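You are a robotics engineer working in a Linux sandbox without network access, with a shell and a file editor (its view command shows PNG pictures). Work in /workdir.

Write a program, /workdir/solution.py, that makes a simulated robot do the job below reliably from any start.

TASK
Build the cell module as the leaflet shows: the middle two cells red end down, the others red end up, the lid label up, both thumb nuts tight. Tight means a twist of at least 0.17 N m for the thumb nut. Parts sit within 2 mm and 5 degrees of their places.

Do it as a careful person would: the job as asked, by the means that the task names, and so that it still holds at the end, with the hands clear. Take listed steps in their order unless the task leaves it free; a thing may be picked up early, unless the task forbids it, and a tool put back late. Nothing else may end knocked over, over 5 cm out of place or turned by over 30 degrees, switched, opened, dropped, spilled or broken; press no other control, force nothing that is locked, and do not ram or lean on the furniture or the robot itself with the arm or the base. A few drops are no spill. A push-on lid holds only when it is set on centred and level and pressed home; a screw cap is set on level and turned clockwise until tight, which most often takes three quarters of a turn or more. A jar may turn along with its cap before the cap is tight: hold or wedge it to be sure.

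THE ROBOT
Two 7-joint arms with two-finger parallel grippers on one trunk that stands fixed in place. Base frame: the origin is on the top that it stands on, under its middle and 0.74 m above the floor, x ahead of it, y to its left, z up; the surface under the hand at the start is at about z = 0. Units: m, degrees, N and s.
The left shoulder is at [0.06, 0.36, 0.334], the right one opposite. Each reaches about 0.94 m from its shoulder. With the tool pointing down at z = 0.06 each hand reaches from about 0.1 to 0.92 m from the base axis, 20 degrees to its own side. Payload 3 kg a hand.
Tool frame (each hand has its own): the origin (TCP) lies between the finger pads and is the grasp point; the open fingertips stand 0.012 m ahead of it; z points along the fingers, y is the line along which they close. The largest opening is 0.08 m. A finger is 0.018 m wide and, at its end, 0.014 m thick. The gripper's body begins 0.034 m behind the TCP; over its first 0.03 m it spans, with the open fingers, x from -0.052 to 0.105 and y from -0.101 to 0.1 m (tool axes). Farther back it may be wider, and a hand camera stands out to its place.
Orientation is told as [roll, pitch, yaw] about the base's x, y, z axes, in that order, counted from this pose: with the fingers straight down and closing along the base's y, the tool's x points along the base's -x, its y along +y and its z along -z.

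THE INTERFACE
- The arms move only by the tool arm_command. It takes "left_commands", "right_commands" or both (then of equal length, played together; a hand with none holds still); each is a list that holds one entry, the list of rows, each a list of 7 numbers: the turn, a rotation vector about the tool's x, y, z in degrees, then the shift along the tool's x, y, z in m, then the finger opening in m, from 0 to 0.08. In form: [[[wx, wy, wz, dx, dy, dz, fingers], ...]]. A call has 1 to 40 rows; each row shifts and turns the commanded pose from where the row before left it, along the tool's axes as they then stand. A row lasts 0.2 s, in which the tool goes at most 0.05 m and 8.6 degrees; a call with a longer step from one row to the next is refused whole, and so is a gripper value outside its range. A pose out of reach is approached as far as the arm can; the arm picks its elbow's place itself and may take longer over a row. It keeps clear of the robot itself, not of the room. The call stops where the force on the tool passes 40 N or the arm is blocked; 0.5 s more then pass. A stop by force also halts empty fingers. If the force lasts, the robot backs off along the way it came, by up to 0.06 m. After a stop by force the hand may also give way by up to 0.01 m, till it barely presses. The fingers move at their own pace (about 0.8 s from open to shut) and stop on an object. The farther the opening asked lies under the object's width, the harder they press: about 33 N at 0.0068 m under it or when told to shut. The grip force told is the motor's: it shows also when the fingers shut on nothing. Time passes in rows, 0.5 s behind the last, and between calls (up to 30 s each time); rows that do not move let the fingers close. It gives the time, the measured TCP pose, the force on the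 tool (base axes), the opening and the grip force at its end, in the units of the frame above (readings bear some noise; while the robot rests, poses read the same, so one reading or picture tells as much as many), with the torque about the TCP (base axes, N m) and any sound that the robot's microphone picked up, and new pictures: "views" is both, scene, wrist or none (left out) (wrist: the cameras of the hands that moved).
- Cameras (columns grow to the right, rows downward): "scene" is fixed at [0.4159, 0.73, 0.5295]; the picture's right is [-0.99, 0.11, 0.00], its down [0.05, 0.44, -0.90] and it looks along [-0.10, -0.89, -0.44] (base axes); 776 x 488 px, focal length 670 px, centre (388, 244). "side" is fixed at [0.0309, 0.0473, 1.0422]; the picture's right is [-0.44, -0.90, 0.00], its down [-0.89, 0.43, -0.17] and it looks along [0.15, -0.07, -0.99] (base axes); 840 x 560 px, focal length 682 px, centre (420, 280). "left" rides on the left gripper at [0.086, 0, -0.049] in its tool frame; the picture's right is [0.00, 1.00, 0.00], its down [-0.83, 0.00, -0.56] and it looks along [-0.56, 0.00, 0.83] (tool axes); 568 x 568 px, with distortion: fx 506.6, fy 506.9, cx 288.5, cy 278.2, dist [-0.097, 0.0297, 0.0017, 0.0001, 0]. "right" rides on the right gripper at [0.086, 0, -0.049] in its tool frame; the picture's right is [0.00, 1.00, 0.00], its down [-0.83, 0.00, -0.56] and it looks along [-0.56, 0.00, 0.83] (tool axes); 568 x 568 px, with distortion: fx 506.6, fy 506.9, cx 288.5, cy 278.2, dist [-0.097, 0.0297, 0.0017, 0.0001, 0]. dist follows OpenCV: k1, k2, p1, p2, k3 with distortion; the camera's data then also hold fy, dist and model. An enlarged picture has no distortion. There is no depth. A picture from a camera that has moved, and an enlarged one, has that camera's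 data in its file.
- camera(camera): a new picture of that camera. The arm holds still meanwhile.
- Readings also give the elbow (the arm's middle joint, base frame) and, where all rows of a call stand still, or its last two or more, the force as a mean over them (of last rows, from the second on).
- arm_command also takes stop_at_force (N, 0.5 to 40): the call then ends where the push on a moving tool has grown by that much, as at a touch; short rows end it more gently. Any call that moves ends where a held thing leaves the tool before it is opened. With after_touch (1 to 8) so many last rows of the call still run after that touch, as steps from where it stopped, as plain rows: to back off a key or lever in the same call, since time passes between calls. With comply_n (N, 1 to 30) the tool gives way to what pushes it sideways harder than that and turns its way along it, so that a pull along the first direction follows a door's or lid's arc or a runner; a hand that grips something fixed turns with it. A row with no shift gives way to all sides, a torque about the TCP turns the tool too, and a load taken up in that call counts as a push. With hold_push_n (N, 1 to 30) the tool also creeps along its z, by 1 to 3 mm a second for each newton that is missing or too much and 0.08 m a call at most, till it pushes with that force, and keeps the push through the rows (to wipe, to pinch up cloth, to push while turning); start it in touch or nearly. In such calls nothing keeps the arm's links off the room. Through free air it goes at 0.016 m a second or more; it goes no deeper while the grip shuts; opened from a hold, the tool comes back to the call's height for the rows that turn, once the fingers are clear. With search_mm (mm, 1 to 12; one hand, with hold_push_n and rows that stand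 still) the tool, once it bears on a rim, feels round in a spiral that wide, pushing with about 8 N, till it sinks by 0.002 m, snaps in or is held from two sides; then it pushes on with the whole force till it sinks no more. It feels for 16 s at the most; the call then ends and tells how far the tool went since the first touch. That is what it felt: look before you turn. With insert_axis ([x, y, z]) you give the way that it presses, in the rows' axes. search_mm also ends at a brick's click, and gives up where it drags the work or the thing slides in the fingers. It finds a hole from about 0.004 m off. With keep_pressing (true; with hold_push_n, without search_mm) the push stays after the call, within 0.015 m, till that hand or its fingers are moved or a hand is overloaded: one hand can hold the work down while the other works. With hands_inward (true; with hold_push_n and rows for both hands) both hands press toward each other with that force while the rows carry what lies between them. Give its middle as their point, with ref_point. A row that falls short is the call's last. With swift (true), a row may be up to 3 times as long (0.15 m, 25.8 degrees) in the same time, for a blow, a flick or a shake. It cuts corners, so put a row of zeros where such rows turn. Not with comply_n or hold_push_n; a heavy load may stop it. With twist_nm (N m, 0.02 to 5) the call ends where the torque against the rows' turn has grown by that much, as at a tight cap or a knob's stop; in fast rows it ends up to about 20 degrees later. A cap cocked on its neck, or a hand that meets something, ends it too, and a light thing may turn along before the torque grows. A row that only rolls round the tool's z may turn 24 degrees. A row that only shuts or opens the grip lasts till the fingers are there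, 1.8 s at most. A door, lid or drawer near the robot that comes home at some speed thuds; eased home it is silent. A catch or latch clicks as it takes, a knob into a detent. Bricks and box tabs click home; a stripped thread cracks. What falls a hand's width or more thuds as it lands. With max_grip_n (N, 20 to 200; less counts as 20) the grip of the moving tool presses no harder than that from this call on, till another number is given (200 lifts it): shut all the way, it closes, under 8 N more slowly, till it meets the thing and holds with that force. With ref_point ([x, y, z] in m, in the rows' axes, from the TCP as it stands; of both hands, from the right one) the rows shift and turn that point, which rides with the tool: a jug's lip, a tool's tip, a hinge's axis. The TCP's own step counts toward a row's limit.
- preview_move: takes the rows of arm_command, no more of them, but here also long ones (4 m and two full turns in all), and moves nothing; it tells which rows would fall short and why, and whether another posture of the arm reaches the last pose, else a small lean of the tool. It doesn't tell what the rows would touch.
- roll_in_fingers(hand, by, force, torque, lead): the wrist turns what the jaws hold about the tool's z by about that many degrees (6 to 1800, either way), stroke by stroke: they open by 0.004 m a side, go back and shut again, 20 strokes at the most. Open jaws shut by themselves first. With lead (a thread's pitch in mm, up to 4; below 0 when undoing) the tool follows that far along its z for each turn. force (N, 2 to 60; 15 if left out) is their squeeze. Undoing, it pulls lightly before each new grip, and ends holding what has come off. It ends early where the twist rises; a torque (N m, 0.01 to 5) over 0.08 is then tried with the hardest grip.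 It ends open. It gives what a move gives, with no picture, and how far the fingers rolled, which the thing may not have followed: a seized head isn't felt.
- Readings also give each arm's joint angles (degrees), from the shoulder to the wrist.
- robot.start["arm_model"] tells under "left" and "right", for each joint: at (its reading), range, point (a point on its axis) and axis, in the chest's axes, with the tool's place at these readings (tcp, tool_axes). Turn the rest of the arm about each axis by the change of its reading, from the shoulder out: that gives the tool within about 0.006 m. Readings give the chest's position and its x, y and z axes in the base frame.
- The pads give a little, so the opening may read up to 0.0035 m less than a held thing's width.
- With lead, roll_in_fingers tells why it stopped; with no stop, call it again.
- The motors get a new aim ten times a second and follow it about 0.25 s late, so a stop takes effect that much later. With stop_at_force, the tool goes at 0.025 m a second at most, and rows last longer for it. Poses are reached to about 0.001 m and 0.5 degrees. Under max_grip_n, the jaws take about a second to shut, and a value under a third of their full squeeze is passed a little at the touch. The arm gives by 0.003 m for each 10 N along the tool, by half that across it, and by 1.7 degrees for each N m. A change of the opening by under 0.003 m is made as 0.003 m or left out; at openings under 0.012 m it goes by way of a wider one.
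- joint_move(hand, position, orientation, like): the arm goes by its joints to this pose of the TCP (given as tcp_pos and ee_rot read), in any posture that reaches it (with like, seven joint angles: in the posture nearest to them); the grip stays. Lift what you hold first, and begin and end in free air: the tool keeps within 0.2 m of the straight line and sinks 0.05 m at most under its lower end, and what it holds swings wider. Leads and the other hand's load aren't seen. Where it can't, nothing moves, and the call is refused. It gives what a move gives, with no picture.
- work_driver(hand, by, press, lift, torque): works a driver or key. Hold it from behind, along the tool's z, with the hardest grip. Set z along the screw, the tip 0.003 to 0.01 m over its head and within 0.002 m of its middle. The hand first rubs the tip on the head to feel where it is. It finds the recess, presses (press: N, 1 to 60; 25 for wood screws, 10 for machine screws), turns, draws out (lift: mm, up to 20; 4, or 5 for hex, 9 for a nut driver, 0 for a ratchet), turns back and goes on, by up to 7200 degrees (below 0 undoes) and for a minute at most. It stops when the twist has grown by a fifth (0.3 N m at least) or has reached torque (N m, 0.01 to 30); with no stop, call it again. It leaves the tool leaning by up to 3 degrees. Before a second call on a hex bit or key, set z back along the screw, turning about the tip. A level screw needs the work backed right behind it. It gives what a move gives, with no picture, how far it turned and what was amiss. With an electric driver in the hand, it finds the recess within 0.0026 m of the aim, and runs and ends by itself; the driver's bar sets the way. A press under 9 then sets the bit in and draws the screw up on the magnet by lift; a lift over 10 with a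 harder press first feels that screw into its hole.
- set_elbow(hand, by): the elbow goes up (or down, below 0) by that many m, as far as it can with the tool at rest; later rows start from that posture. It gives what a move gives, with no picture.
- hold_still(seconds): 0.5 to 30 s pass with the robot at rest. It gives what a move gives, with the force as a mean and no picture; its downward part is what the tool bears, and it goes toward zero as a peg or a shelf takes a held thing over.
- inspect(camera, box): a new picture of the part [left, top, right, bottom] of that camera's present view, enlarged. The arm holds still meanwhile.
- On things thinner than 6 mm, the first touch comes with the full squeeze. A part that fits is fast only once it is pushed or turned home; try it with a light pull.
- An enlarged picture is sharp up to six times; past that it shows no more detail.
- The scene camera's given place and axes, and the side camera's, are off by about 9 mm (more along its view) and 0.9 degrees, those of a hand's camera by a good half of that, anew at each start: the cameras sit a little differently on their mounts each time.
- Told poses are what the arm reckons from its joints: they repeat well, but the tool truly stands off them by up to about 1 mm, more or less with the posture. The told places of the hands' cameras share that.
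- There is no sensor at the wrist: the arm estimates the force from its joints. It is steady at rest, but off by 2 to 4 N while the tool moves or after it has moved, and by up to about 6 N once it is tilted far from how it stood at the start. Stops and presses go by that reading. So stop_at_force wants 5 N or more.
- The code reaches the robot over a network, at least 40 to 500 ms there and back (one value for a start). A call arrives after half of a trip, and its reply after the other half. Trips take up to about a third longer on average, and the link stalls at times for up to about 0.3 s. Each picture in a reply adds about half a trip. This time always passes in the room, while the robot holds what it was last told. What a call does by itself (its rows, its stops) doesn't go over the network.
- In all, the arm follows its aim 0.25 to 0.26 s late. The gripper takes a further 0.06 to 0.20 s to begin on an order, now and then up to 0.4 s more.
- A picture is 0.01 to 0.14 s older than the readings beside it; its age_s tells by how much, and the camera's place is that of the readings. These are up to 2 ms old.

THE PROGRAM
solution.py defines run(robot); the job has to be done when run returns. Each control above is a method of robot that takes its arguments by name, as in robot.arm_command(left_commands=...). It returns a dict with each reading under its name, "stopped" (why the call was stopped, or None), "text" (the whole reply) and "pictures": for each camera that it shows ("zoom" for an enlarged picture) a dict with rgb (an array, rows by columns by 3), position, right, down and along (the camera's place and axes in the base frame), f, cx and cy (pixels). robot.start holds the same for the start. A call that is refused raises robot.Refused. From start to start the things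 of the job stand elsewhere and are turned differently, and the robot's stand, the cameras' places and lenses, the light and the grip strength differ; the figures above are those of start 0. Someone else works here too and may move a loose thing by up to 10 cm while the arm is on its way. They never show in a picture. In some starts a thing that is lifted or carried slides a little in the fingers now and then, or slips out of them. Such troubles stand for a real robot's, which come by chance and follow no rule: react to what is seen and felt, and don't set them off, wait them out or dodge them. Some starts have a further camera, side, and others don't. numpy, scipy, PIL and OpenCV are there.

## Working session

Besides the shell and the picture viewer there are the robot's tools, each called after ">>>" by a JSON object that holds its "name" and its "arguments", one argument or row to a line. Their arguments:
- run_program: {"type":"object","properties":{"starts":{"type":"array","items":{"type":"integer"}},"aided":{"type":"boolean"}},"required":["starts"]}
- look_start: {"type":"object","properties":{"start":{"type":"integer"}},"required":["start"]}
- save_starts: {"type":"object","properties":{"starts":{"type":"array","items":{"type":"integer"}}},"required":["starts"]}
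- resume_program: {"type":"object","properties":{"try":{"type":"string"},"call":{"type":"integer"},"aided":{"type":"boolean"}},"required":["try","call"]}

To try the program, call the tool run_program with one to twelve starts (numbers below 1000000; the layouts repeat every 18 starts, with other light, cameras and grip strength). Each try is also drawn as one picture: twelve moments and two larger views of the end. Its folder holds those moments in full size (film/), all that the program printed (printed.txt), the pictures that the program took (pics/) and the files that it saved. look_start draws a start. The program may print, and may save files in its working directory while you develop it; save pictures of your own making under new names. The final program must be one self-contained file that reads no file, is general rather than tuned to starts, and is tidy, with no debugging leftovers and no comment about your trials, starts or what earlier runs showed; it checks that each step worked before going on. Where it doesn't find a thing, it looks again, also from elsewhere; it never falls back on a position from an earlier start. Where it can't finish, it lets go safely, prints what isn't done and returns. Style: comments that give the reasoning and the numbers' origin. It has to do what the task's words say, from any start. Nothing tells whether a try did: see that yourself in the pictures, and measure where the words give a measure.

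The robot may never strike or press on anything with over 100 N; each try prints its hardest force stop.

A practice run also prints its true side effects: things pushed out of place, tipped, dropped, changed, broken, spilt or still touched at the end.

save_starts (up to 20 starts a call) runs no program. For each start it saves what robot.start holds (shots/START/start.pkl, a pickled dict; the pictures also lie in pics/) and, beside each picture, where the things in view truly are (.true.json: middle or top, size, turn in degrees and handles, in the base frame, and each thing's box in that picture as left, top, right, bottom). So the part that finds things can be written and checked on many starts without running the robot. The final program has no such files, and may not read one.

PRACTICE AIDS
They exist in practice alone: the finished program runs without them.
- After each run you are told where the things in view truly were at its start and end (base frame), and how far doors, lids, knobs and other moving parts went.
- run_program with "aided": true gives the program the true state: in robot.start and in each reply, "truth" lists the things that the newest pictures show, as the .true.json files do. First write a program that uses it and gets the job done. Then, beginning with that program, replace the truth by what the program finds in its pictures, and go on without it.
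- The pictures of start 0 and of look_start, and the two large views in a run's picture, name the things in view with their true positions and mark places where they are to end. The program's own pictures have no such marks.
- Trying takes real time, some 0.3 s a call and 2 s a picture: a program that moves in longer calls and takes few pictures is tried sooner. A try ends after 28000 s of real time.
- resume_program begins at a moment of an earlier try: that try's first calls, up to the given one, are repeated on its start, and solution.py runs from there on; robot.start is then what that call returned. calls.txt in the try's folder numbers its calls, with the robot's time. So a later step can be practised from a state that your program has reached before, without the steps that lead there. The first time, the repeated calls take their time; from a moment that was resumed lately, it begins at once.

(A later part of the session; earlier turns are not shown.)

```bash
cd /workdir && sed -n 291,560p src/p7*.py; cat dev/x_log.py dev/lg.sh dev/ed.py
```

```text
        choose, kind, case = self.choose, load.kind, self.case()
        if kind is CELL and seat.frame[2, 2] < 0:
            return None      # a cell can't stand on its button
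        solids = self.scene.beside(gone)[1:]
        near = (gone.place if gone else self.rig.aim[hand][:3, 3]) * (1, 1, 0)
        for frame in choose.free_spots(kind, np.eye(3), -kind.corners[0, 2], near, solids):
            stand = choose.placing(hand, load, frame, solids)
            if stand and (choose.workable(self.hands, Thing(kind, frame, 0), self.seats[len(self.filled):])
                          if kind.name == "case" else choose.direct(self.hands, Thing(kind, frame), seat, case)):
                return stand
        return None

    def set_down(self, stand):
        if not stand:
            raise GiveUp(f"there is no place to put the {self.load.kind.name} down")
        hand, kind, frame = stand.hand, self.load.kind, stand.work @ self.load.frame
        self.go(stand)
        self.look(hand)
        tools = descent(frame @ inv(self.load.frame), self.load)
        self.check_room(stand, tools, np.vstack([finger_spheres(open_for(kind, True)), load_spheres(self.load)]),
                        self.scene.things)
        self.move(hand, tools[0])
        if not self.lower(hand, tools[-1], 0.006):
            self.choose.barred.append(stand)
            raise Setback(f"the {kind.name} met something above the table")
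        self.scene.things.append(Thing(kind, frame, 0.004))
        self.last_seen[kind.name] = frame[:3, 3] * (1, 1, 0)
        self.let_go()
        self.look(hand)

    def lower(self, hand, tool, within):
        """Feels its way down to 1 mm past a pose, for a light touch. Tells whether it got near enough."""
        self.rig.glide(hand, raised(tool, -0.001), stop_at_force=TOUCH)
        self.check_hold()
        return self.rig.tool(hand)[2, 3] < tool[2, 3] + within

    def deliver(self, seat):
        """Brings the load to its seat, or else to the table for a better hold. Tells whether it is seated."""
        rig, hand, case = self.rig, self.busy, self.case()
        stand = self.choose.seating(hand, self.load, seat, case, self.scene.things)
        if not stand:
            self.set_down(self.resting(hand, self.load, seat))
            return False
        goal = inv(case.frame) @ stand.work @ self.load.frame
        to_entry = seat.frame[2, 3] + seat.entry + 0.005 - goal[2, 3]

        def aim():
            tool = self.see_case(*self.look(hand)).frame @ goal @ inv(self.load.frame)
            if np.greater(apart(tool, stand.work), (0.012, 8 * DEG)).any():
                raise Setback(f"the case or the {seat.kind.name} has shifted")
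            return tool

        self.go(stand)
        tool = aim()
        self.move(hand, raised(tool, rig.aim[hand][2, 3] - tool[2, 3]))
        # After a miss it tries again 1.2 mm to each side; the bevels catch a part from about 1.5 mm off.
        for aside in np.array([(0, 0, 0), (0, 0, 0), (1, 0, 0), (-1, 0, 0), (0, 1, 0), (0, -1, 0)]) * 0.0012:
            if rig.aim[hand][2, 3] < tool[2, 3] + to_entry:
                self.move(hand, raised(rig.aim[hand], tool[2, 3] + to_entry - rig.aim[hand][2, 3]), speed=0.04)
            elif rig.glide(hand, raised(tool, to_entry), stop_at_force=TOUCH):
                raise Setback(f"the {seat.kind.name} met something above its seat")
            tool = pose(stand.work[:3, :3] @ aside) @ aim()
            self.move(hand, raised(tool, to_entry))
            if self.lower(hand, tool, 0.0017 if seat.kind is NUT else 0.004):
                break
        else:
            self.choose.barred.append(stand)
            raise Setback(f"{seat.name} does not go in")
        if seat.kind is NUT:
            seat.turned = self.stroke(hand, stand.sweep)
        self.scene.build_up([*self.filled, seat])
        self.let_go()
        return True

    def sits(self, seat):
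        """Whether a look shows a part at its seat. From the side, 3 mm too high would seem 2.3 mm off."""
        for distance in (0.17, 0.2, 0.25):
            middle = apply(self.case().frame @ seat.now, seat.kind.corners[-1:] * UP)[0]
            view = self.observe(middle, distance, DICE.permutation(SPINS)[:12], np.array([-15, 0, 20]) * DEG)
            if not view:
                continue
            case = self.see_case(view, None)
            self.scene.build_up([other for other in self.filled if other is not seat])
            others, part = self.scene.beside(None), Thing(seat.kind, case.frame @ seat.now)
            found, support = refine([view], part, others, SEATED, (10, 6, 4, 3, 2))
            score = view.match(found, others).score
            tops = view.project(np.array([apply(thing.frame, seat.kind.corners[-1:] * UP * seat.frame[2, 2])[0]
                                          for thing in (part, found)]))
            off = np.linalg.norm(tops[1] - tops[0]) / view.scale(middle)
            self.scene.build_up([*self.filled, seat])
            self.note = (support, score, off * 1e3)
            if support > 0.25 and score > 0.5 and off < 0.0016:
                return True
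        self.scene.build_up(self.filled)
        return False

    # ---- screwing

    def stroke(self, hand, angle, **options):
        """Turns the held nut clockwise, following its thread. Gives how far the tool turned."""
        rig, before = self.rig, self.rig.aim[hand]
        if rig.roll(hand, angle, PITCH * angle / (2 * np.pi), **options):
            return (heading(before) - heading(rig.tool(hand)) + 10 * DEG) % (2 * np.pi) - 10 * DEG
        return angle

    def tighten(self, seat):
        """Runs a started nut down in long strokes, then twists it in short ones till the pads slip."""
        rig, opening = self.rig, open_for(NUT, True)

        def over(case, yaw):
            # The fingertips stay 6 mm above the lid and still have 7 mm of the wheel when it is down.
            return tool_pose((case.frame @ seat.frame)[:3, 3] + UP * 0.018, yaw)

        case = self.case()
        for sweep in SWEEPS:
            stands = [self.choose.stand(hand, [descent(over(case, yaw), NO_LOAD) for yaw in SPINS], opening,
                                        self.scene.beside(case)[1:], sweep) for hand in self.hands]
            if any(stands):
                break
        else:
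            raise GiveUp(f"no hand has room to turn {seat.name}")
        stand = min(filter(None, stands), key=lambda stand: stand.cost)
        hand = self.busy = stand.hand
        rig.grip(hand, opening)
        self.go(stand)
        start = over(self.see_case(*self.look(hand)), heading(stand.work) + np.pi)
        if apart(start, stand.work)[0] > 0.012:
            raise Setback("the case has shifted")
        self.move(hand, descent(start, NO_LOAD)[0])
        self.move(hand, start, stop_at_force=TOUCH)

        def take():
            rig.grip(hand, 0)
            if abs(rig.width(hand) - NUT.width) > 0.002:
                raise Setback(f"{seat.name} is not between the fingers")

        def go_back(angle):
            rig.grip(hand, opening)
            if rig.roll(hand, -angle, rig.aim[hand][2, 3] - start[2, 3]):
                raise Setback("the hand could not turn back")

        down = 2 * np.pi * THREAD / PITCH
        # The last 120 degrees are left out: the case would spin along if the nut came down unpressed.
        while (angle := min(sweep, down - 120 * DEG - seat.turned)) > 10 * DEG:
            take()
            turned = self.stroke(hand, angle, twist_nm=0.3)
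            seat.turned += turned
            go_back(turned)
            if turned < min(angle, 45 * DEG):
                break
        firm = 0
        for _ in range(16):
            take()
            # 4 mm against the arm's give make a push of 13 N, under which the case grips the table.
            self.move(hand, raised(start, -0.005))
            rig.rest()
            loose = rig.twist(hand)
            turned = self.stroke(hand, 45 * DEG)
            seat.turned += turned
            firm = firm + 1 if rig.twist(hand) - loose > TIGHT else 0
            go_back(turned)
            if firm > 1 and seat.turned > down + 45 * DEG:
                self.rise(hand)
                return
        raise Setback(f"{seat.name} does not come tight")

    # ---- the whole

    def insist(self, step, what):
        """Repeats a step till it tells that it is done, and picks itself up after each setback."""
        troubled = False
        for _ in range(12):
            try:
                if troubled:
                    self.recover()
                troubled = False
                if step():
                    return
            except Setback as setback:
                print(f"{what}: {setback}; trying again")
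                troubled = True
        raise GiveUp(f"{what} failed again and again")

    def recover(self):
        """Gets the working hand aloft, with its load if it still has that."""
        rig, hand = self.rig, self.busy
        rig.rest()
        if self.load and abs(rig.width(hand) - self.load.kind.width) > 0.004:
            self.last_seen[self.load.kind.name], self.load = rig.tool(hand)[:3, 3] * (1, 1, 0), None
        if not self.load and rig.opening[hand] == 0:
            rig.grip(hand, rig.width(hand) + 0.007)
        self.rise(hand)

    def make_room(self):
        """Moves the empty case out to where the hands can work on it, unless it stands there."""
        if not self.load:
            case = self.case()
            if self.choose.workable(self.hands, case, self.seats):
                return True
            plan = self.choose.picking(self.hands, case, None, self.scene.beside(case)[1:],
                                       lambda hand, load: self.resting(hand, load, None, case))
            if not plan:
                return True      # a leaning hand may still manage
            self.pick(case, *plan)
        self.set_down(self.resting(self.busy, self.load, None))
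        return False

    def fill(self, seat):
        if not self.load:
            self.fetch(seat)
        if not self.load or not self.deliver(seat):
            return False
        if not self.sits(seat):
            raise Setback("the part is not in its seat")
        self.filled.append(seat)
        return True

    def screw_down(self, seat):
        self.tighten(seat)
        if not self.sits(seat):
            raise Setback("the nut is not down")
        return True

    def build(self):
        self.insist(self.survey, "looking round")
        self.insist(self.make_room, "the case")
        for seat in self.seats:
            self.insist(lambda: self.fill(seat), seat.name)
            if seat.kind is NUT:
                self.insist(lambda: self.screw_down(seat), seat.name)
            self.done.append(seat)

    def withdraw(self):
        """Puts down whatever is still held and folds both arms away."""
        if self.load:
            hand, kind, things = self.busy, self.load.kind, self.scene.things
            axes, height, _ = RESTS[kind.name][0]
            spots = self.choose.free_spots(kind, axes, height, self.rig.aim[hand][:3, 3] * (1, 1, 0), things)
            self.set_down(next(filter(None, (self.choose.placing(hand, self.load, f, things) for f in spots)), None))
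        for hand in (self.busy, OTHER[self.busy]):
            self.travel(hand, PARKS[0])
        return True


def run(robot):
    job = Job(robot)
    for stage in (job.build, lambda: job.insist(job.withdraw, "clearing the hands")):
        try:
            stage()
        except GiveUp as reason:
            print(f"Giving up: {reason}.")
    left = [seat.name for seat in job.seats if seat not in job.done]
    print(f"Not done: {', '.join(left)}." if left else "The module is built and both nuts are tight.")


import pickle, time, traceback, functools
_run = run
def run(robot):
    global print
    import builtins; LOGF=open('log.txt','w')
    def print(*a,**k):
        builtins.print(*a,file=LOGF,flush=True)
        if str(a[0]).startswith(('Giving','Not done','The module','CRASH')): builtins.print(*a)
    D = []; t0 = time.process_time(); last = {}
    KINDS={'cell case':'case','battery cell':'cell','thumb nut':'nut','contact plate':'plate','module lid':'lid','cell block':'block'}
    def nm(t): return t.kind.name+('' if t.kind is not CELL else 'U' if t.frame[2,2]>.9 else 'D' if t.frame[2,2]<-.9 else 'L')
    def mm(v): return '('+','.join('%.1f'%(x*1e3) for x in v)+')'
    def log(job,*a): print('[%.0f|%.0f]'%(job.rig.now['clock'],time.process_time()-t0),*a,flush=True)
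    def err(t):
        T=[x for x in last.get('truth') or [] if KINDS.get(x['name'])==t.kind.name]
        if not T: return ''
        c=apply(t.frame,(t.kind if t.kind.name!='case' else CASE).corners).mean(0); x=min(T,key=lambda x:np.linalg.norm(c-x['centre']))
        return ' err'+mm(c-x['centre'])+' tilt %s'%x.get('tilt')+('' if t.kind.is_round else ' dyaw %.1f'%((heading(t.frame)/DEG-x['yaw']+90)%180-90))
    def picture(self,hand):
        self.rest(); r=self.robot.camera(camera=hand); last['truth']=r.get('truth'); p=r['pictures'][hand]
        D.append(dict(h=hand,pic={**p,'rgb':cv2.imencode('.png',p['rgb'])[1]},tool=self.tool(hand),opening=self.width(hand),truth=r.get('truth'),clock=self.now['clock'],q={h:self.joints(h) for h in HANDS},tag='pan' if len(D)<10 else ''))
        return p
    Rig.picture=picture
    def wrap(cls,name,before=None,after=None):
        f=getattr(cls,name)
        def g(self,*a,**k):
            if before: before(self,*a,**k)
            r=f(self,*a,**k)
            if after: after(self,r,*a,**k)
            return r
        setattr(cls,name,g)
    def snap_state(j,hand):
        last['job']=j
        last['state']=dict(things=[(t.kind.name,t.frame.copy(),t.error,t.trust) for t in j.scene.things],load=j.load and (j.load.kind.name,j.load.frame.copy()),filled=len(j.filled),fix={h:j.lenses[h].fix.copy() for h in HANDS},nb=len(j.scene.kinds[0].bodies))
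    wrap(Job,'snap',snap_state,lambda j,r,hand:D[-1].update(last['state']))
    def inv_(j): return ' '.join(sorted('%s(%.0f,%.0f)'%(nm(t),*t.place[:2]*1e3) for t in j.scene.things))
    def st(s):
        w=s.work; return '%s yaw %.0f lean %.0f%s q%s'%(s.hand,(heading(w)/DEG)%360-180,np.arcsin(np.clip(w[2,0],-1,1))/DEG,'' if np.allclose(s.park,PARKS[0]) else ' CANDLE',np.round(s.q/DEG).astype(int).tolist())
    wrap(Job,'survey',None,lambda j,r:log(j,'survey',j.hands,inv_(j),[mm(j.lenses[h].fix[:3]) for h in HANDS]))
    wrap(Job,'pick',lambda j,t,s,l:log(j,'PICK',nm(t),mm(t.place),st(s),'hold',mm(l.place),'#%d'%len(D)),lambda j,r,t,s,l:VERB and log(j,'  held w',j.rig.width(j.busy),j.rig.now[j.busy+'_grip_force']))
    wrap(Job,'set_down',lambda j,s:s and log(j,'SET_DOWN',mm(s.work[:3,3]),st(s),'#%d'%len(D)))
    def ld(j,r,v):
        F=j.load.frame; z=F[:3,2]*np.sign(F[2,2]+1e-9)
        if VERB: log(j,'  load',mm(F[:3,3]),'tilt %.1f'%(np.arctan2(z[0],z[2])/DEG),'sup %.2f'%j.load.trust,err(r),'#%d'%(len(D)-1))
    wrap(Job,'see_load',None,ld)
    wrap(Job,'see_case',None,lambda j,r,v,h:VERB and log(j,'  case',mm(r.place[:2]),'%.1f'%(heading(r.frame)/DEG),err(r)))
    wrap(Job,'lower',None,lambda j,r,h,t,w:(VERB or not r) and log(j,'  lower',r,'dz %.1f'%((j.rig.tool(h)[2,3]-t[2,3])*1e3),j.rig.now[h+'_ft_force']))
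    wrap(Job,'sits',None,lambda j,r,s:log(j,'  sits',s.name,r,np.round(getattr(j,'note',0),2),'#%d'%(len(D)-1)))
    wrap(Job,'observe',None,lambda j,r,p,*a:VERB>1 and log(j,'  observe',mm(p),r is not None,inv_(j)))
    wrap(Job,'tighten',lambda j,s:log(j,'TIGHTEN',s.name,'case %.1f'%(heading(j.case().frame)/DEG)))
    wrap(Job,'stroke',lambda j,h,a,**k:last.update(tw=j.rig.twist(h)),lambda j,r,h,a,**k:log(j,'  stroke %.0f/%.0f'%(r/DEG,a/DEG),'sum %.0f'%(max([0]+[s.turned for s in j.seats if s not in j.done])/DEG),'z %.1f'%(j.rig.tool(h)[2,3]*1e3),'Fz',j.rig.now[h+'_ft_force'][2],'Tz %.2f %+.2f'%(last['tw'],j.rig.twist(h)-last['tw']),))
    def snd(r,res,*a,**k):
        x=[l for l in r.now['text'].split('\n') if not l.startswith(('left','right','chest','clock','head'))]
        if x or res: print('     ',str(x or res)[:110])
    wrap(Rig,'send',None,snd)
    sw=Rig.swing
    def swing(r,h,path):
        if len(path)>3: print('      path',h,len(path))
        try: sw(r,h,path)
        except Setback as e: print('     ',h,str(e)[:90],np.round(r.joints(h)/DEG).astype(int).tolist(),np.round(path[-1]/DEG).astype(int).tolist()); raise
    Rig.swing=swing
    try: _run(robot)
    except Exception: print('CRASH',traceback.format_exc()[-300:]); print(traceback.format_exc())
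    if 'job' in last: log(last['job'],'end',len(D))
    pickle.dump(D,open('data.pkl','wb'))
VERB=1
#!/bin/bash
# brief log
grep -v -E "   (load|case|held|lower True)" runs/$1/log.txt | cut -c1-${2:-190} | uniq -c | sed 's/^ *1 //; s/^ *//'
import glob
def sub(old,new,n=1):
    hits=[p for p in sorted(glob.glob('/workdir/src/p*.py')) if old in open(p).read()]
    assert len(hits)==1,(old[:80],hits)
    s=open(hits[0]).read(); assert s.count(old)==n,(old[:80],s.count(old)); open(hits[0],'w').write(s.replace(old,new))
def method(name,new,indent='    '):
    """replace a def (with its body) by new text"""
    import re
    pat=re.compile(r'^'+indent+r'def '+name+r'\(.*?(?=\n\n'+(indent+r'(?:def |@|# ---)|\n\n\n|\n?\Z' if indent else r'\n|\n?\Z')+')',re.S|re.M)
    hits=[p for p in sorted(glob.glob('/workdir/src/p*.py')) if pat.search(open(p).read())]
    assert len(hits)==1,(name,hits)
    s=open(hits[0]).read(); assert len(pat.findall(s))==1,name
    open(hits[0],'w').write(pat.sub(lambda m:new.strip('\n'),s))
```

```bash
cd /workdir && cat dev/lib.py | head -80; ls dev runs; ls shots | tr '\n' ' '; dev/lg.sh 012_start3 150 | head -60
```

```text
import glob
exec(compile(''.join(open(f).read() for f in sorted(glob.glob('/workdir/src/p*.py'))),'ALL','exec'))
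import pickle,json,sys,time
np.set_printoptions(precision=3,suppress=True,linewidth=200)
def start(k): return pickle.load(open(f'/workdir/shots/{k}/start.pkl','rb'))
def truth(k):
    out={}
    for f in glob.glob(f'/workdir/shots/{k}/pics/*.true.json'):
        d=json.load(open(f)); d=d if isinstance(d,list) else d.get('things',d.get('truth'))
        for t in d: out[(t['name'],tuple(t['centre']))]=t
    return list(out.values())
def load(path):
    D=pickle.load(open(path,'rb')); L={}
    for d in D:
        if d['pic']['rgb'].ndim<3: d['pic']['rgb']=cv2.imdecode(d['pic']['rgb'],1)
        if d['h'] not in L: L[d['h']]=Lens(d['pic'])
        d['v']=View(d['pic'],d['tool'],d['opening'],L[d['h']])
    return D,L
KINDS={'cell case':CASE,'battery cell':CELL,'thumb nut':NUT,'contact plate':PLATE,'module lid':LID,'cell block':BLOCK}
def true_thing(t):
    k=KINDS[t['name']]; c=np.array(t['centre'],float); R=turn(2,t['yaw']*DEG)
    if k is CELL: return Thing(k,pose(c,R@turn(0,t['tilt']*DEG)))
    c[2]=t['foot_top_z'][0]
    return Thing(k,pose(c,R))
def true_things(T): return [true_thing(t) for t in T if t['name'] in KINDS]
def mont(ims,cols=5,s=1.0,name='/workdir/v/m.png'):
    ims=[cv2.resize(np.ascontiguousarray(i),None,fx=s,fy=s,interpolation=cv2.INTER_AREA) for i in ims]
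    while len(ims)%cols: ims.append(ims[0]*0)
    cv2.imwrite(name,np.vstack([np.hstack(ims[i:i+cols]) for i in range(0,len(ims),cols)])[:,:,::-1])
def draw(v,things,im=None,s=1,col=(255,255,0)):
    im=cv2.resize((255*(v.rgb/255.)**.7).astype(np.uint8),None,fx=s,fy=s) if im is None else im
    for t in things:
        own,_=t.outline(v.eye); P=apply(t.frame,own); w=P-v.eye
        ok=np.minimum(t.cast(v.eye,unit(w))[0]+.0025,v.depth(unit(w),[o for o in things if o is not t])+.001)>np.linalg.norm(w,axis=1)
        for u in v.project(P[ok]): cv2.circle(im,tuple(np.round((u+.5)*s-.5).astype(int)),1 if s>1 else 0,col,-1)
    return im
PAL=np.array([(200,170,120),(150,90,160),(0,170,0),(255,0,0),(255,130,0),(255,255,0),(0,0,0),(220,220,255),(0,0,255)],np.uint8)
def balanced(path):
    D,L=load(path)
    for h in L: L[h].balance([d['v'] for d in D if d['h']==h and d['tag']=='pan'])
    return D,L
PAL=np.array([(200,170,120),(0,170,0),(255,0,0),(255,130,0),(255,255,0),(90,90,120),(0,0,255)],np.uint8)
def nm(t): return t.kind.name+('' if t.kind is not CELL else 'U' if t.frame[2,2]>.9 else 'D' if t.frame[2,2]<-.9 else 'L')
def nearest(t,TT):
    c=[o for o in TT if nm(o)==nm(t)]
    o=min(c,key=lambda o:np.linalg.norm(o.place-t.place),default=None)
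    return (o,np.linalg.norm(o.place-t.place)) if o else (None,9)
BYNAME={k.name:k for k in (CASE,CELL,NUT,BLOCK,PLATE,LID)}
def assembled(nb):
    k=CASE
    for s in leaflet_seats():
        if len(k.bodies)>=nb: break
        k=k.carrying(s.kind,s.frame)
    return k
def replay(run):
    D,L=balanced(f'/workdir/runs/{run}/data.pkl')
    for h in L: L[h].fix=D[-1]['fix'][h]
    for d in D:
        d['v'].aim(); d['T']=[Thing(assembled(d['nb']) if n=='case' else BYNAME[n],f,e,t) for n,f,e,t in d['things']]
        d['L']=d['load'] and Thing(BYNAME[d['load'][0]],d['load'][1])
    return D,L
def bright(v): return (255*(v.rgb/255.)**.7).astype(np.uint8)
def crop(im,c,r,s=1):
    c=np.clip(np.round(c).astype(int),r,np.array(im.shape[1::-1])//s-r); return im[(c[1]-r)*s:(c[1]+r)*s,(c[0]-r)*s:(c[0]+r)*s]
dev:
base.py
base2.py
build.sh
camvar.py
col.npy
ed.py
fit0.py
fix.pkl
kin0.py
lg.sh
lib.py
meas.pkl
meas.py
rect.py
show.py
t_cal.py
t_col.py
t_dbg.py
t_det.py
t_gap.py
t_ik.py
t_lab.py
t_load.py
t_load2.py
t_load3.py
t_nut.py
t_plot.py
t_reach.py
t_room.py
t_self.py
t_self2.py
t_self3.py
t_self4.py
t_slab.py
t_zoom.py
x_log.py
x_probe.py
x_self.py
x_survey.py

runs:
002_start0
003_start3
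004_start3
005_start3
006_start3
007_start3
008_start11
009_start0
009_start1
009_start10
009_start17
009_start7
009_start8
010_start3
011_start12
011_start13
011_start3
011_start4
011_start7
011_start9
012_start0
012_start1
012_start12
012_start15
012_start3
012_start7
0 1 10 11 12 13 14 15 16 17 2 3 4 5 6 7 8 9 2       path right 4
path left 4
[146|50] survey ['right', 'left'] block(332,222) case(285,-54) cellD(302,174) cellD(363,268) cellU(101,124) cellU(308,225) cellU(357,219) cellU(436,11
[146|50] PICK cellD (363.3,267.8,41.0) right yaw 60 lean 0 q[65, 35, -1, -90, 0, 125, 49] hold (0.0,0.0,28.0) #18
[229|55]   sits cell 1 True [0.79 0.91 0.47] #21
[229|56] PICK cellD (302.3,174.5,41.0) right yaw -135 lean 0 q[61, 17, 5, -119, -2, 136, -113] hold (0.0,0.0,28.0) #22
[270|61]   sits cell 2 True [0.72 0.85 0.52] #25
[270|61] PICK cellU (103.8,124.2,35.0) right yaw -120 lean 0 q[37, 4, 48, -139, -4, 142, -107] hold (0.0,-0.0,28.0) #26
[316|65]   sits cell 3 True [0.87 0.96 0.67] #29
[316|66] PICK cellU (357.4,218.7,41.1) right yaw -150 lean 0 q[60, 27, 3, -103, -2, 130, -101] hold (-0.0,-0.0,28.0) #30
2 cell 4: the case or the cell has shifted; trying again
[382|73]   sits cell 4 True [0.86 0.58 0.24] #36
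[382|74] PICK cellU (309.3,224.5,41.0) right yaw -120 lean 0 q[67, 24, 0, -107, 0, 132, -128] hold (0.0,-0.0,28.0) #37
2 cell 5: the case or the cell has shifted; trying again
["stopped in row 4 (right hand): the force on the tool changed by as much as was asked; the commanded pose now
cell 5: the cell met something above its seat; trying again
["stopped in row 4 (right hand): the force on the tool changed by as much as was asked; the commanded pose now
cell 5: the cell met something above its seat; trying again
["stopped in row 4 (right hand): the force on the tool changed by as much as was asked; the commanded pose now
cell 5: the cell met something above its seat; trying again
[492|83]   sits cell 5 True [0.79 0.96 0.52] #46
[492|84] PICK cellU (438.1,112.6,34.9) right yaw -135 lean 0 q[49, 20, 2, -114, -1, 134, -128] hold (0.0,0.0,28.0) #47
[532|87]   sits cell 6 True [0.77 0.68 0.47] #50
[532|87] PICK plate (208.6,-252.6,-0.1) left yaw -116 lean 0 q[-59, 30, -18, -109, 13, 137, 76] hold (-0.0,0.0,13.5) #51
["stopped in row 2 (left hand): the force on the tool changed by as much as was asked; the commanded pose now 
[580|88]   sits the plate True [0.66 0.94 0.22] #54
[580|88] PICK lid (356.5,-244.2,-0.4) left yaw -104 lean 0 q[-63, 35, -1, -98, 1, 133, 85] hold (-0.0,0.0,13.5) #55
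[621|91]   sits the lid True [0.58 0.97 0.23] #58
[621|91] PICK nut (278.7,94.0,-0.1) right yaw 135 lean 0 q[65, 11, -1, -137, 0, 148, -26] hold (0.0,0.0,13.5) #59
[663|93]   stroke 270/270 sum 0 z 112.1 Fz 6.1 Tz 0.06 -0.06
[676|96]   sits nut 1 True [0.58 0.89 0.19] #62
[676|96] TIGHTEN nut 1 case 88.9
[699|98]   stroke 270/270 sum 270 z 111.0 Fz 0.8 Tz 0.06 -0.31
['stopped in row 3 (left hand): the torque grew by the amount asked; the commanded pose is now the measured on
[707|98]   stroke 36/270 sum 540 z 111.6 Fz 1.2 Tz -0.33 +0.16
[714|98]   stroke 45/45 sum 576 z 111.9 Fz 11.9 Tz -0.04 +0.02
CRASH ^^^^^^^^^^^^^^^^^^^^^^^^^^^^^^^^^^^^^^^^^^^^^^^
~~~~~~~~~~~~^^
Refused: row 1 steps farther than a row can; nothing moved

Traceback (most recent call last):
File "solution.py", line 1993, in run
try: _run(robot)
~~~~^^^^^^^
File "solution.py", line 1925, in run
stage()
~~~~~^^
File "solution.py", line 1906, in build
self.insist(lambda: self.screw_down(seat), seat.name)
~~~~~~~~~~~^^^^^^^^^^^^^^^^^^^^^^^^^^^^^^^^^^^^^^^^^^
File "solution.py", line 1853, in insist
if step():
~~~~^^
File "solution.py", line 1906, in <lambda>
self.insist(lambda: self.screw_down(seat), seat.name)
~~~~~~~~~~~~~~~^^^^^^
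```

View /workdir/start0/pics/000_side.png

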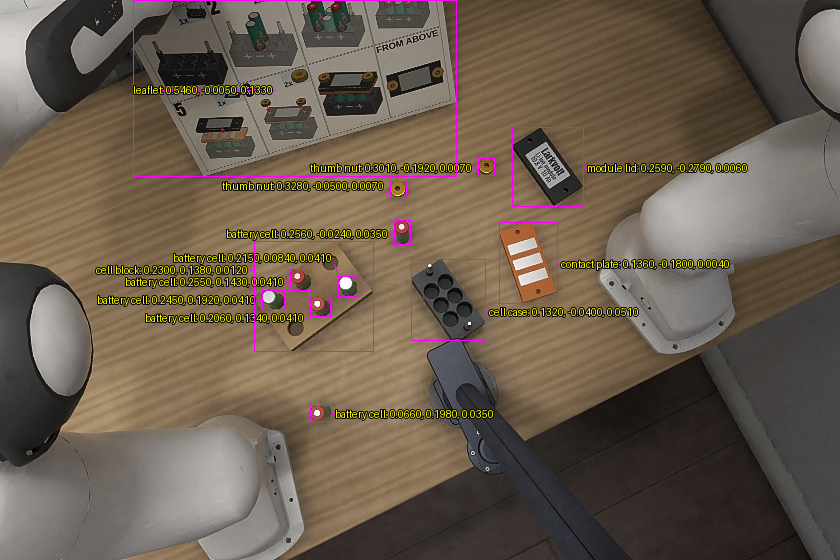

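```bash
cd /workdir && cat dev/t_load.py dev/t_load3.py; grep -E "load|case \(" runs/012_start3/log.txt | sed -n '1,60p' | cut -c1-130
```

```text
exec(open('/workdir/dev/lib.py').read())
D,L=replay(sys.argv[1]); ims=[]
for i in eval(sys.argv[2]):
    d=D[i]; v=d['v']; prior=d['L'].at(v.tool@d['L'].frame); s=2
    im=draw(v,[prior],s=s,col=(0,255,255))
    if D[i+1]['L']: im=draw(v,[prior.at(v.tool@D[i+1]['L'].frame)],im,s=s,col=(255,0,255))
    ims.append(crop(im,v.project(prior.place),130,s))
mont(ims,3,.85)
exec(open('/workdir/dev/lib.py').read())
D,L=replay(sys.argv[1]); KN={v.name:k for k,v in KINDS.items()}
class J: pass
j=J(); j.scene=Scene({h:Arm(h,start(0)) for h in HANDS},None); j.load=None
for i,d in enumerate(D):
    if not d['L']: j.load=None; continue
    if not j.load: j.load=d['L']; print()
    j.scene.things=d['T']; t0=time.time(); r=Job.see_load(j,d['v']); F=j.load.frame; z=F[:3,2]*np.sign(F[2,2]); c=apply(r.frame,r.kind.corners).mean(0)
    x=min((x for x in d['truth'] if x['name']==KN[r.kind.name]),key=lambda x:np.linalg.norm(c-x['centre']))
    e=(c-x['centre'])@d['v'].tool[:3,:3]*1e3
    print('#%d %s sup %.2f x%.1f z%.1f tilt %.1f (true %.0f/%d) err %.1f %.1f %.1f|'%(i,r.kind.name,j.load.trust,F[0,3]*1e3,F[2,3]*1e3,np.arctan2(z[0],z[2])/DEG,np.arccos(abs(r.frame[2,2]))/DEG,min(x['tilt'],180-x['tilt']),*e),end=' ')
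[205|51]   load (0.0,0.0,28.0) tilt -0.0 sup 0.65  err(-0.5,-1.3,0.0) tilt 180 #19
[205|52]   case (284.8,-55.0) 88.1  err(-0.2,0.0,0.4) tilt 0 dyaw -0.9
[213|52]   load (0.0,0.0,28.0) tilt -0.0 sup 0.53  err(0.1,-0.6,0.6) tilt 180 #20
[213|53]   case (284.9,-54.8) 88.1  err(-0.1,0.2,0.3) tilt 0 dyaw -0.9
[229|55]   case (285.3,-54.9) 87.9  err(0.3,-0.9,0.3) tilt 0 dyaw -1.1
[251|57]   load (0.0,0.0,28.0) tilt -0.0 sup 0.61  err(0.1,-0.4,-0.1) tilt 180 #23
[251|58]   case (285.1,-55.7) 88.2  err(0.1,-1.7,0.1) tilt 0 dyaw -0.8
[259|58]   load (0.0,0.0,28.0) tilt -0.0 sup 0.50  err(-0.3,-0.3,0.4) tilt 180 #24
[259|58]   case (285.1,-55.8) 88.1  err(0.1,-1.8,0.2) tilt 0 dyaw -0.9
[270|61]   case (285.3,-55.2) 88.0  err(0.3,-0.2,0.2) tilt 0 dyaw -1.0
[295|63]   load (0.0,-0.0,28.0) tilt -0.0 sup 0.60  err(0.1,-0.6,-0.4) tilt 0 #27
[295|64]   case (284.9,-55.3) 88.2  err(-0.1,-0.3,0.1) tilt 0 dyaw -0.8
[304|64]   load (0.3,0.1,28.2) tilt 0.6 sup 0.61  err(-0.6,-0.5,-0.0) tilt 0 #28
[304|64]   case (285.0,-55.2) 88.2  err(-0.0,-0.2,0.2) tilt 0 dyaw -0.8
[316|65]   case (285.3,-55.6) 88.1  err(0.3,-0.6,0.1) tilt 0 dyaw -0.9
[340|67]   load (0.5,0.1,29.0) tilt 1.1 sup 0.52  err(0.5,-1.4,0.8) tilt 0 #31
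[340|68]   case (285.2,-55.5) 88.2  err(0.2,-0.5,0.1) tilt 0 dyaw -0.8
[348|68]   load (5.0,0.1,25.2) tilt 10.3 sup 0.64  err(3.3,-5.2,5.0) tilt 1 #32
[348|69]   case (285.3,-55.7) 88.2  err(0.3,-0.7,0.3) tilt 0 dyaw -0.8
[355|69]   load (1.0,0.2,29.6) tilt -0.7 sup 0.61  err(1.5,-1.8,0.4) tilt 10 #33
[355|70]   case (285.0,-55.6) 88.2  err(0.0,-0.6,-0.0) tilt 0 dyaw -0.8
[362|70]   load (1.0,0.2,29.6) tilt -0.7 sup 0.79  err(0.5,-1.4,0.8) tilt 1 #34
[362|71]   case (285.0,-55.5) 88.2  err(0.0,-0.5,0.1) tilt 0 dyaw -0.8
[370|71]   load (1.0,0.2,29.6) tilt -0.7 sup 0.65  err(1.0,-1.8,0.5) tilt 1 #35
[370|71]   case (285.2,-55.9) 88.2  err(0.2,-0.9,0.3) tilt 0 dyaw -0.8
[382|73]   case (285.7,-55.5) 88.1  err(0.7,-0.5,0.1) tilt 0 dyaw -0.9
[406|75]   load (0.0,-0.0,28.0) tilt -0.0 sup 0.44  err(0.0,-0.8,0.5) tilt 1 #38
[406|76]   case (284.4,-54.9) 88.2  err(-0.6,0.1,0.1) tilt 0 dyaw -0.8
[415|77]   load (6.6,-0.0,23.4) tilt 13.6 sup 0.50  err(-0.1,-7.6,4.8) tilt 1 #39
[415|77]   case (284.5,-55.0) 88.2  err(-0.5,0.0,0.3) tilt 0 dyaw -0.8
[426|78]   load (1.8,0.0,24.8) tilt 2.0 sup 0.61  err(2.2,2.6,3.2) tilt 14 #40
[426|78]   case (285.9,-55.1) 88.2  err(0.9,-0.1,0.2) tilt 0 dyaw -0.8
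[435|79]   load (3.4,0.0,20.8) tilt 5.5 sup 0.56  err(-0.1,-4.4,6.9) tilt 2 #41
[435|79]   case (284.3,-55.2) 88.2  err(-0.7,-0.2,0.2) tilt 0 dyaw -0.8
[448|80]   load (3.4,0.0,20.8) tilt 5.5 sup 0.69  err(-0.3,-5.0,6.6) tilt 5 #42
[448|80]   case (284.4,-55.1) 88.2  err(-0.6,-0.1,0.2) tilt 0 dyaw -0.8
[461|80]   load (3.4,0.0,20.8) tilt 5.5 sup 0.69  err(0.2,-4.8,7.3) tilt 5 #43
[461|81]   case (284.5,-54.9) 88.1  err(-0.5,0.1,0.2) tilt 0 dyaw -0.9
[472|81]   load (1.7,0.2,27.1) tilt -0.8 sup 0.76  err(-0.4,-2.5,1.0) tilt 5 #44
[472|82]   case (284.4,-55.2) 88.2  err(-0.5,-0.1,0.3) tilt 0 dyaw -0.8
[480|82]   load (1.7,0.2,27.1) tilt -0.8 sup 0.81  err(-0.7,-2.5,1.3) tilt 1 #45
[480|82]   case (284.3,-55.0) 88.2  err(-0.7,-0.0,0.5) tilt 0 dyaw -0.8
[492|83]   case (285.1,-55.2) 88.3  err(0.1,-1.2,-0.1) tilt 0 dyaw -0.7
[515|84]   load (0.0,0.0,28.0) tilt 0.0 sup 0.72  err(0.3,-0.0,0.6) tilt 1 #48
[515|85]   case (285.1,-55.2) 88.4  err(0.1,-1.2,0.1) tilt 0 dyaw -0.6
[522|85]   load (0.0,0.0,28.0) tilt 0.0 sup 0.75  err(0.4,-0.9,-0.1) tilt 1 #49
[522|85]   case (285.0,-55.3) 88.3  err(0.1,-1.3,0.0) tilt 0 dyaw -0.7
[532|87]   case (285.0,-55.4) 88.4  err(0.0,-1.4,0.0) tilt 0 dyaw -0.6
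[562|87]   load (-0.6,-0.1,13.1) tilt -0.2 sup 0.54  err(0.1,0.2,0.2) tilt 0 dyaw 0.2 #52
[562|87]   case (284.5,-54.0) 89.0  err(-0.5,0.0,0.2) tilt 0 dyaw 0.0
[567|87]   load (-0.6,-0.1,13.1) tilt -0.2 sup 0.57  err(-0.4,0.2,0.1) tilt 0 dyaw 0.0 #53
[567|88]   case (284.7,-54.0) 89.2  err(-0.3,0.0,0.4) tilt 0 dyaw 0.2
[580|88]   case (284.8,-53.7) 89.1  err(-0.2,0.3,0.3) tilt 0 dyaw 0.1
[603|89]   load (0.5,-0.2,19.0) tilt -2.1 sup 0.44  err(-0.1,-0.9,-0.3) tilt 1 dyaw -0.0 #56
[603|89]   case (284.7,-54.2) 89.2  err(-0.3,-0.2,0.4) tilt 0 dyaw 0.2
[608|90]   load (0.5,-0.2,19.0) tilt -2.1 sup 0.46  err(-0.3,-0.9,-0.3) tilt 1 dyaw -0.1 #57
[608|90]   case (284.6,-54.1) 89.2  err(-0.4,-0.1,0.4) tilt 0 dyaw 0.2
[621|91]   case (284.9,-53.9) 89.2  err(-0.1,0.1,0.6) tilt 0 dyaw 0.2
[650|92]   load (0.0,0.0,13.5) tilt -0.0 sup 0.35  err(0.4,-0.6,-0.4) tilt 0 #60
[650|93]   case (285.5,-55.4) 88.4  err(0.5,-1.4,0.0) tilt 0 dyaw -0.6
```

```bash
cd /workdir && rm -f v/m.png && python3 dev/t_load.py 012_start3 "[27,31,32,38,39,42]"
```

```text
(no output)
```

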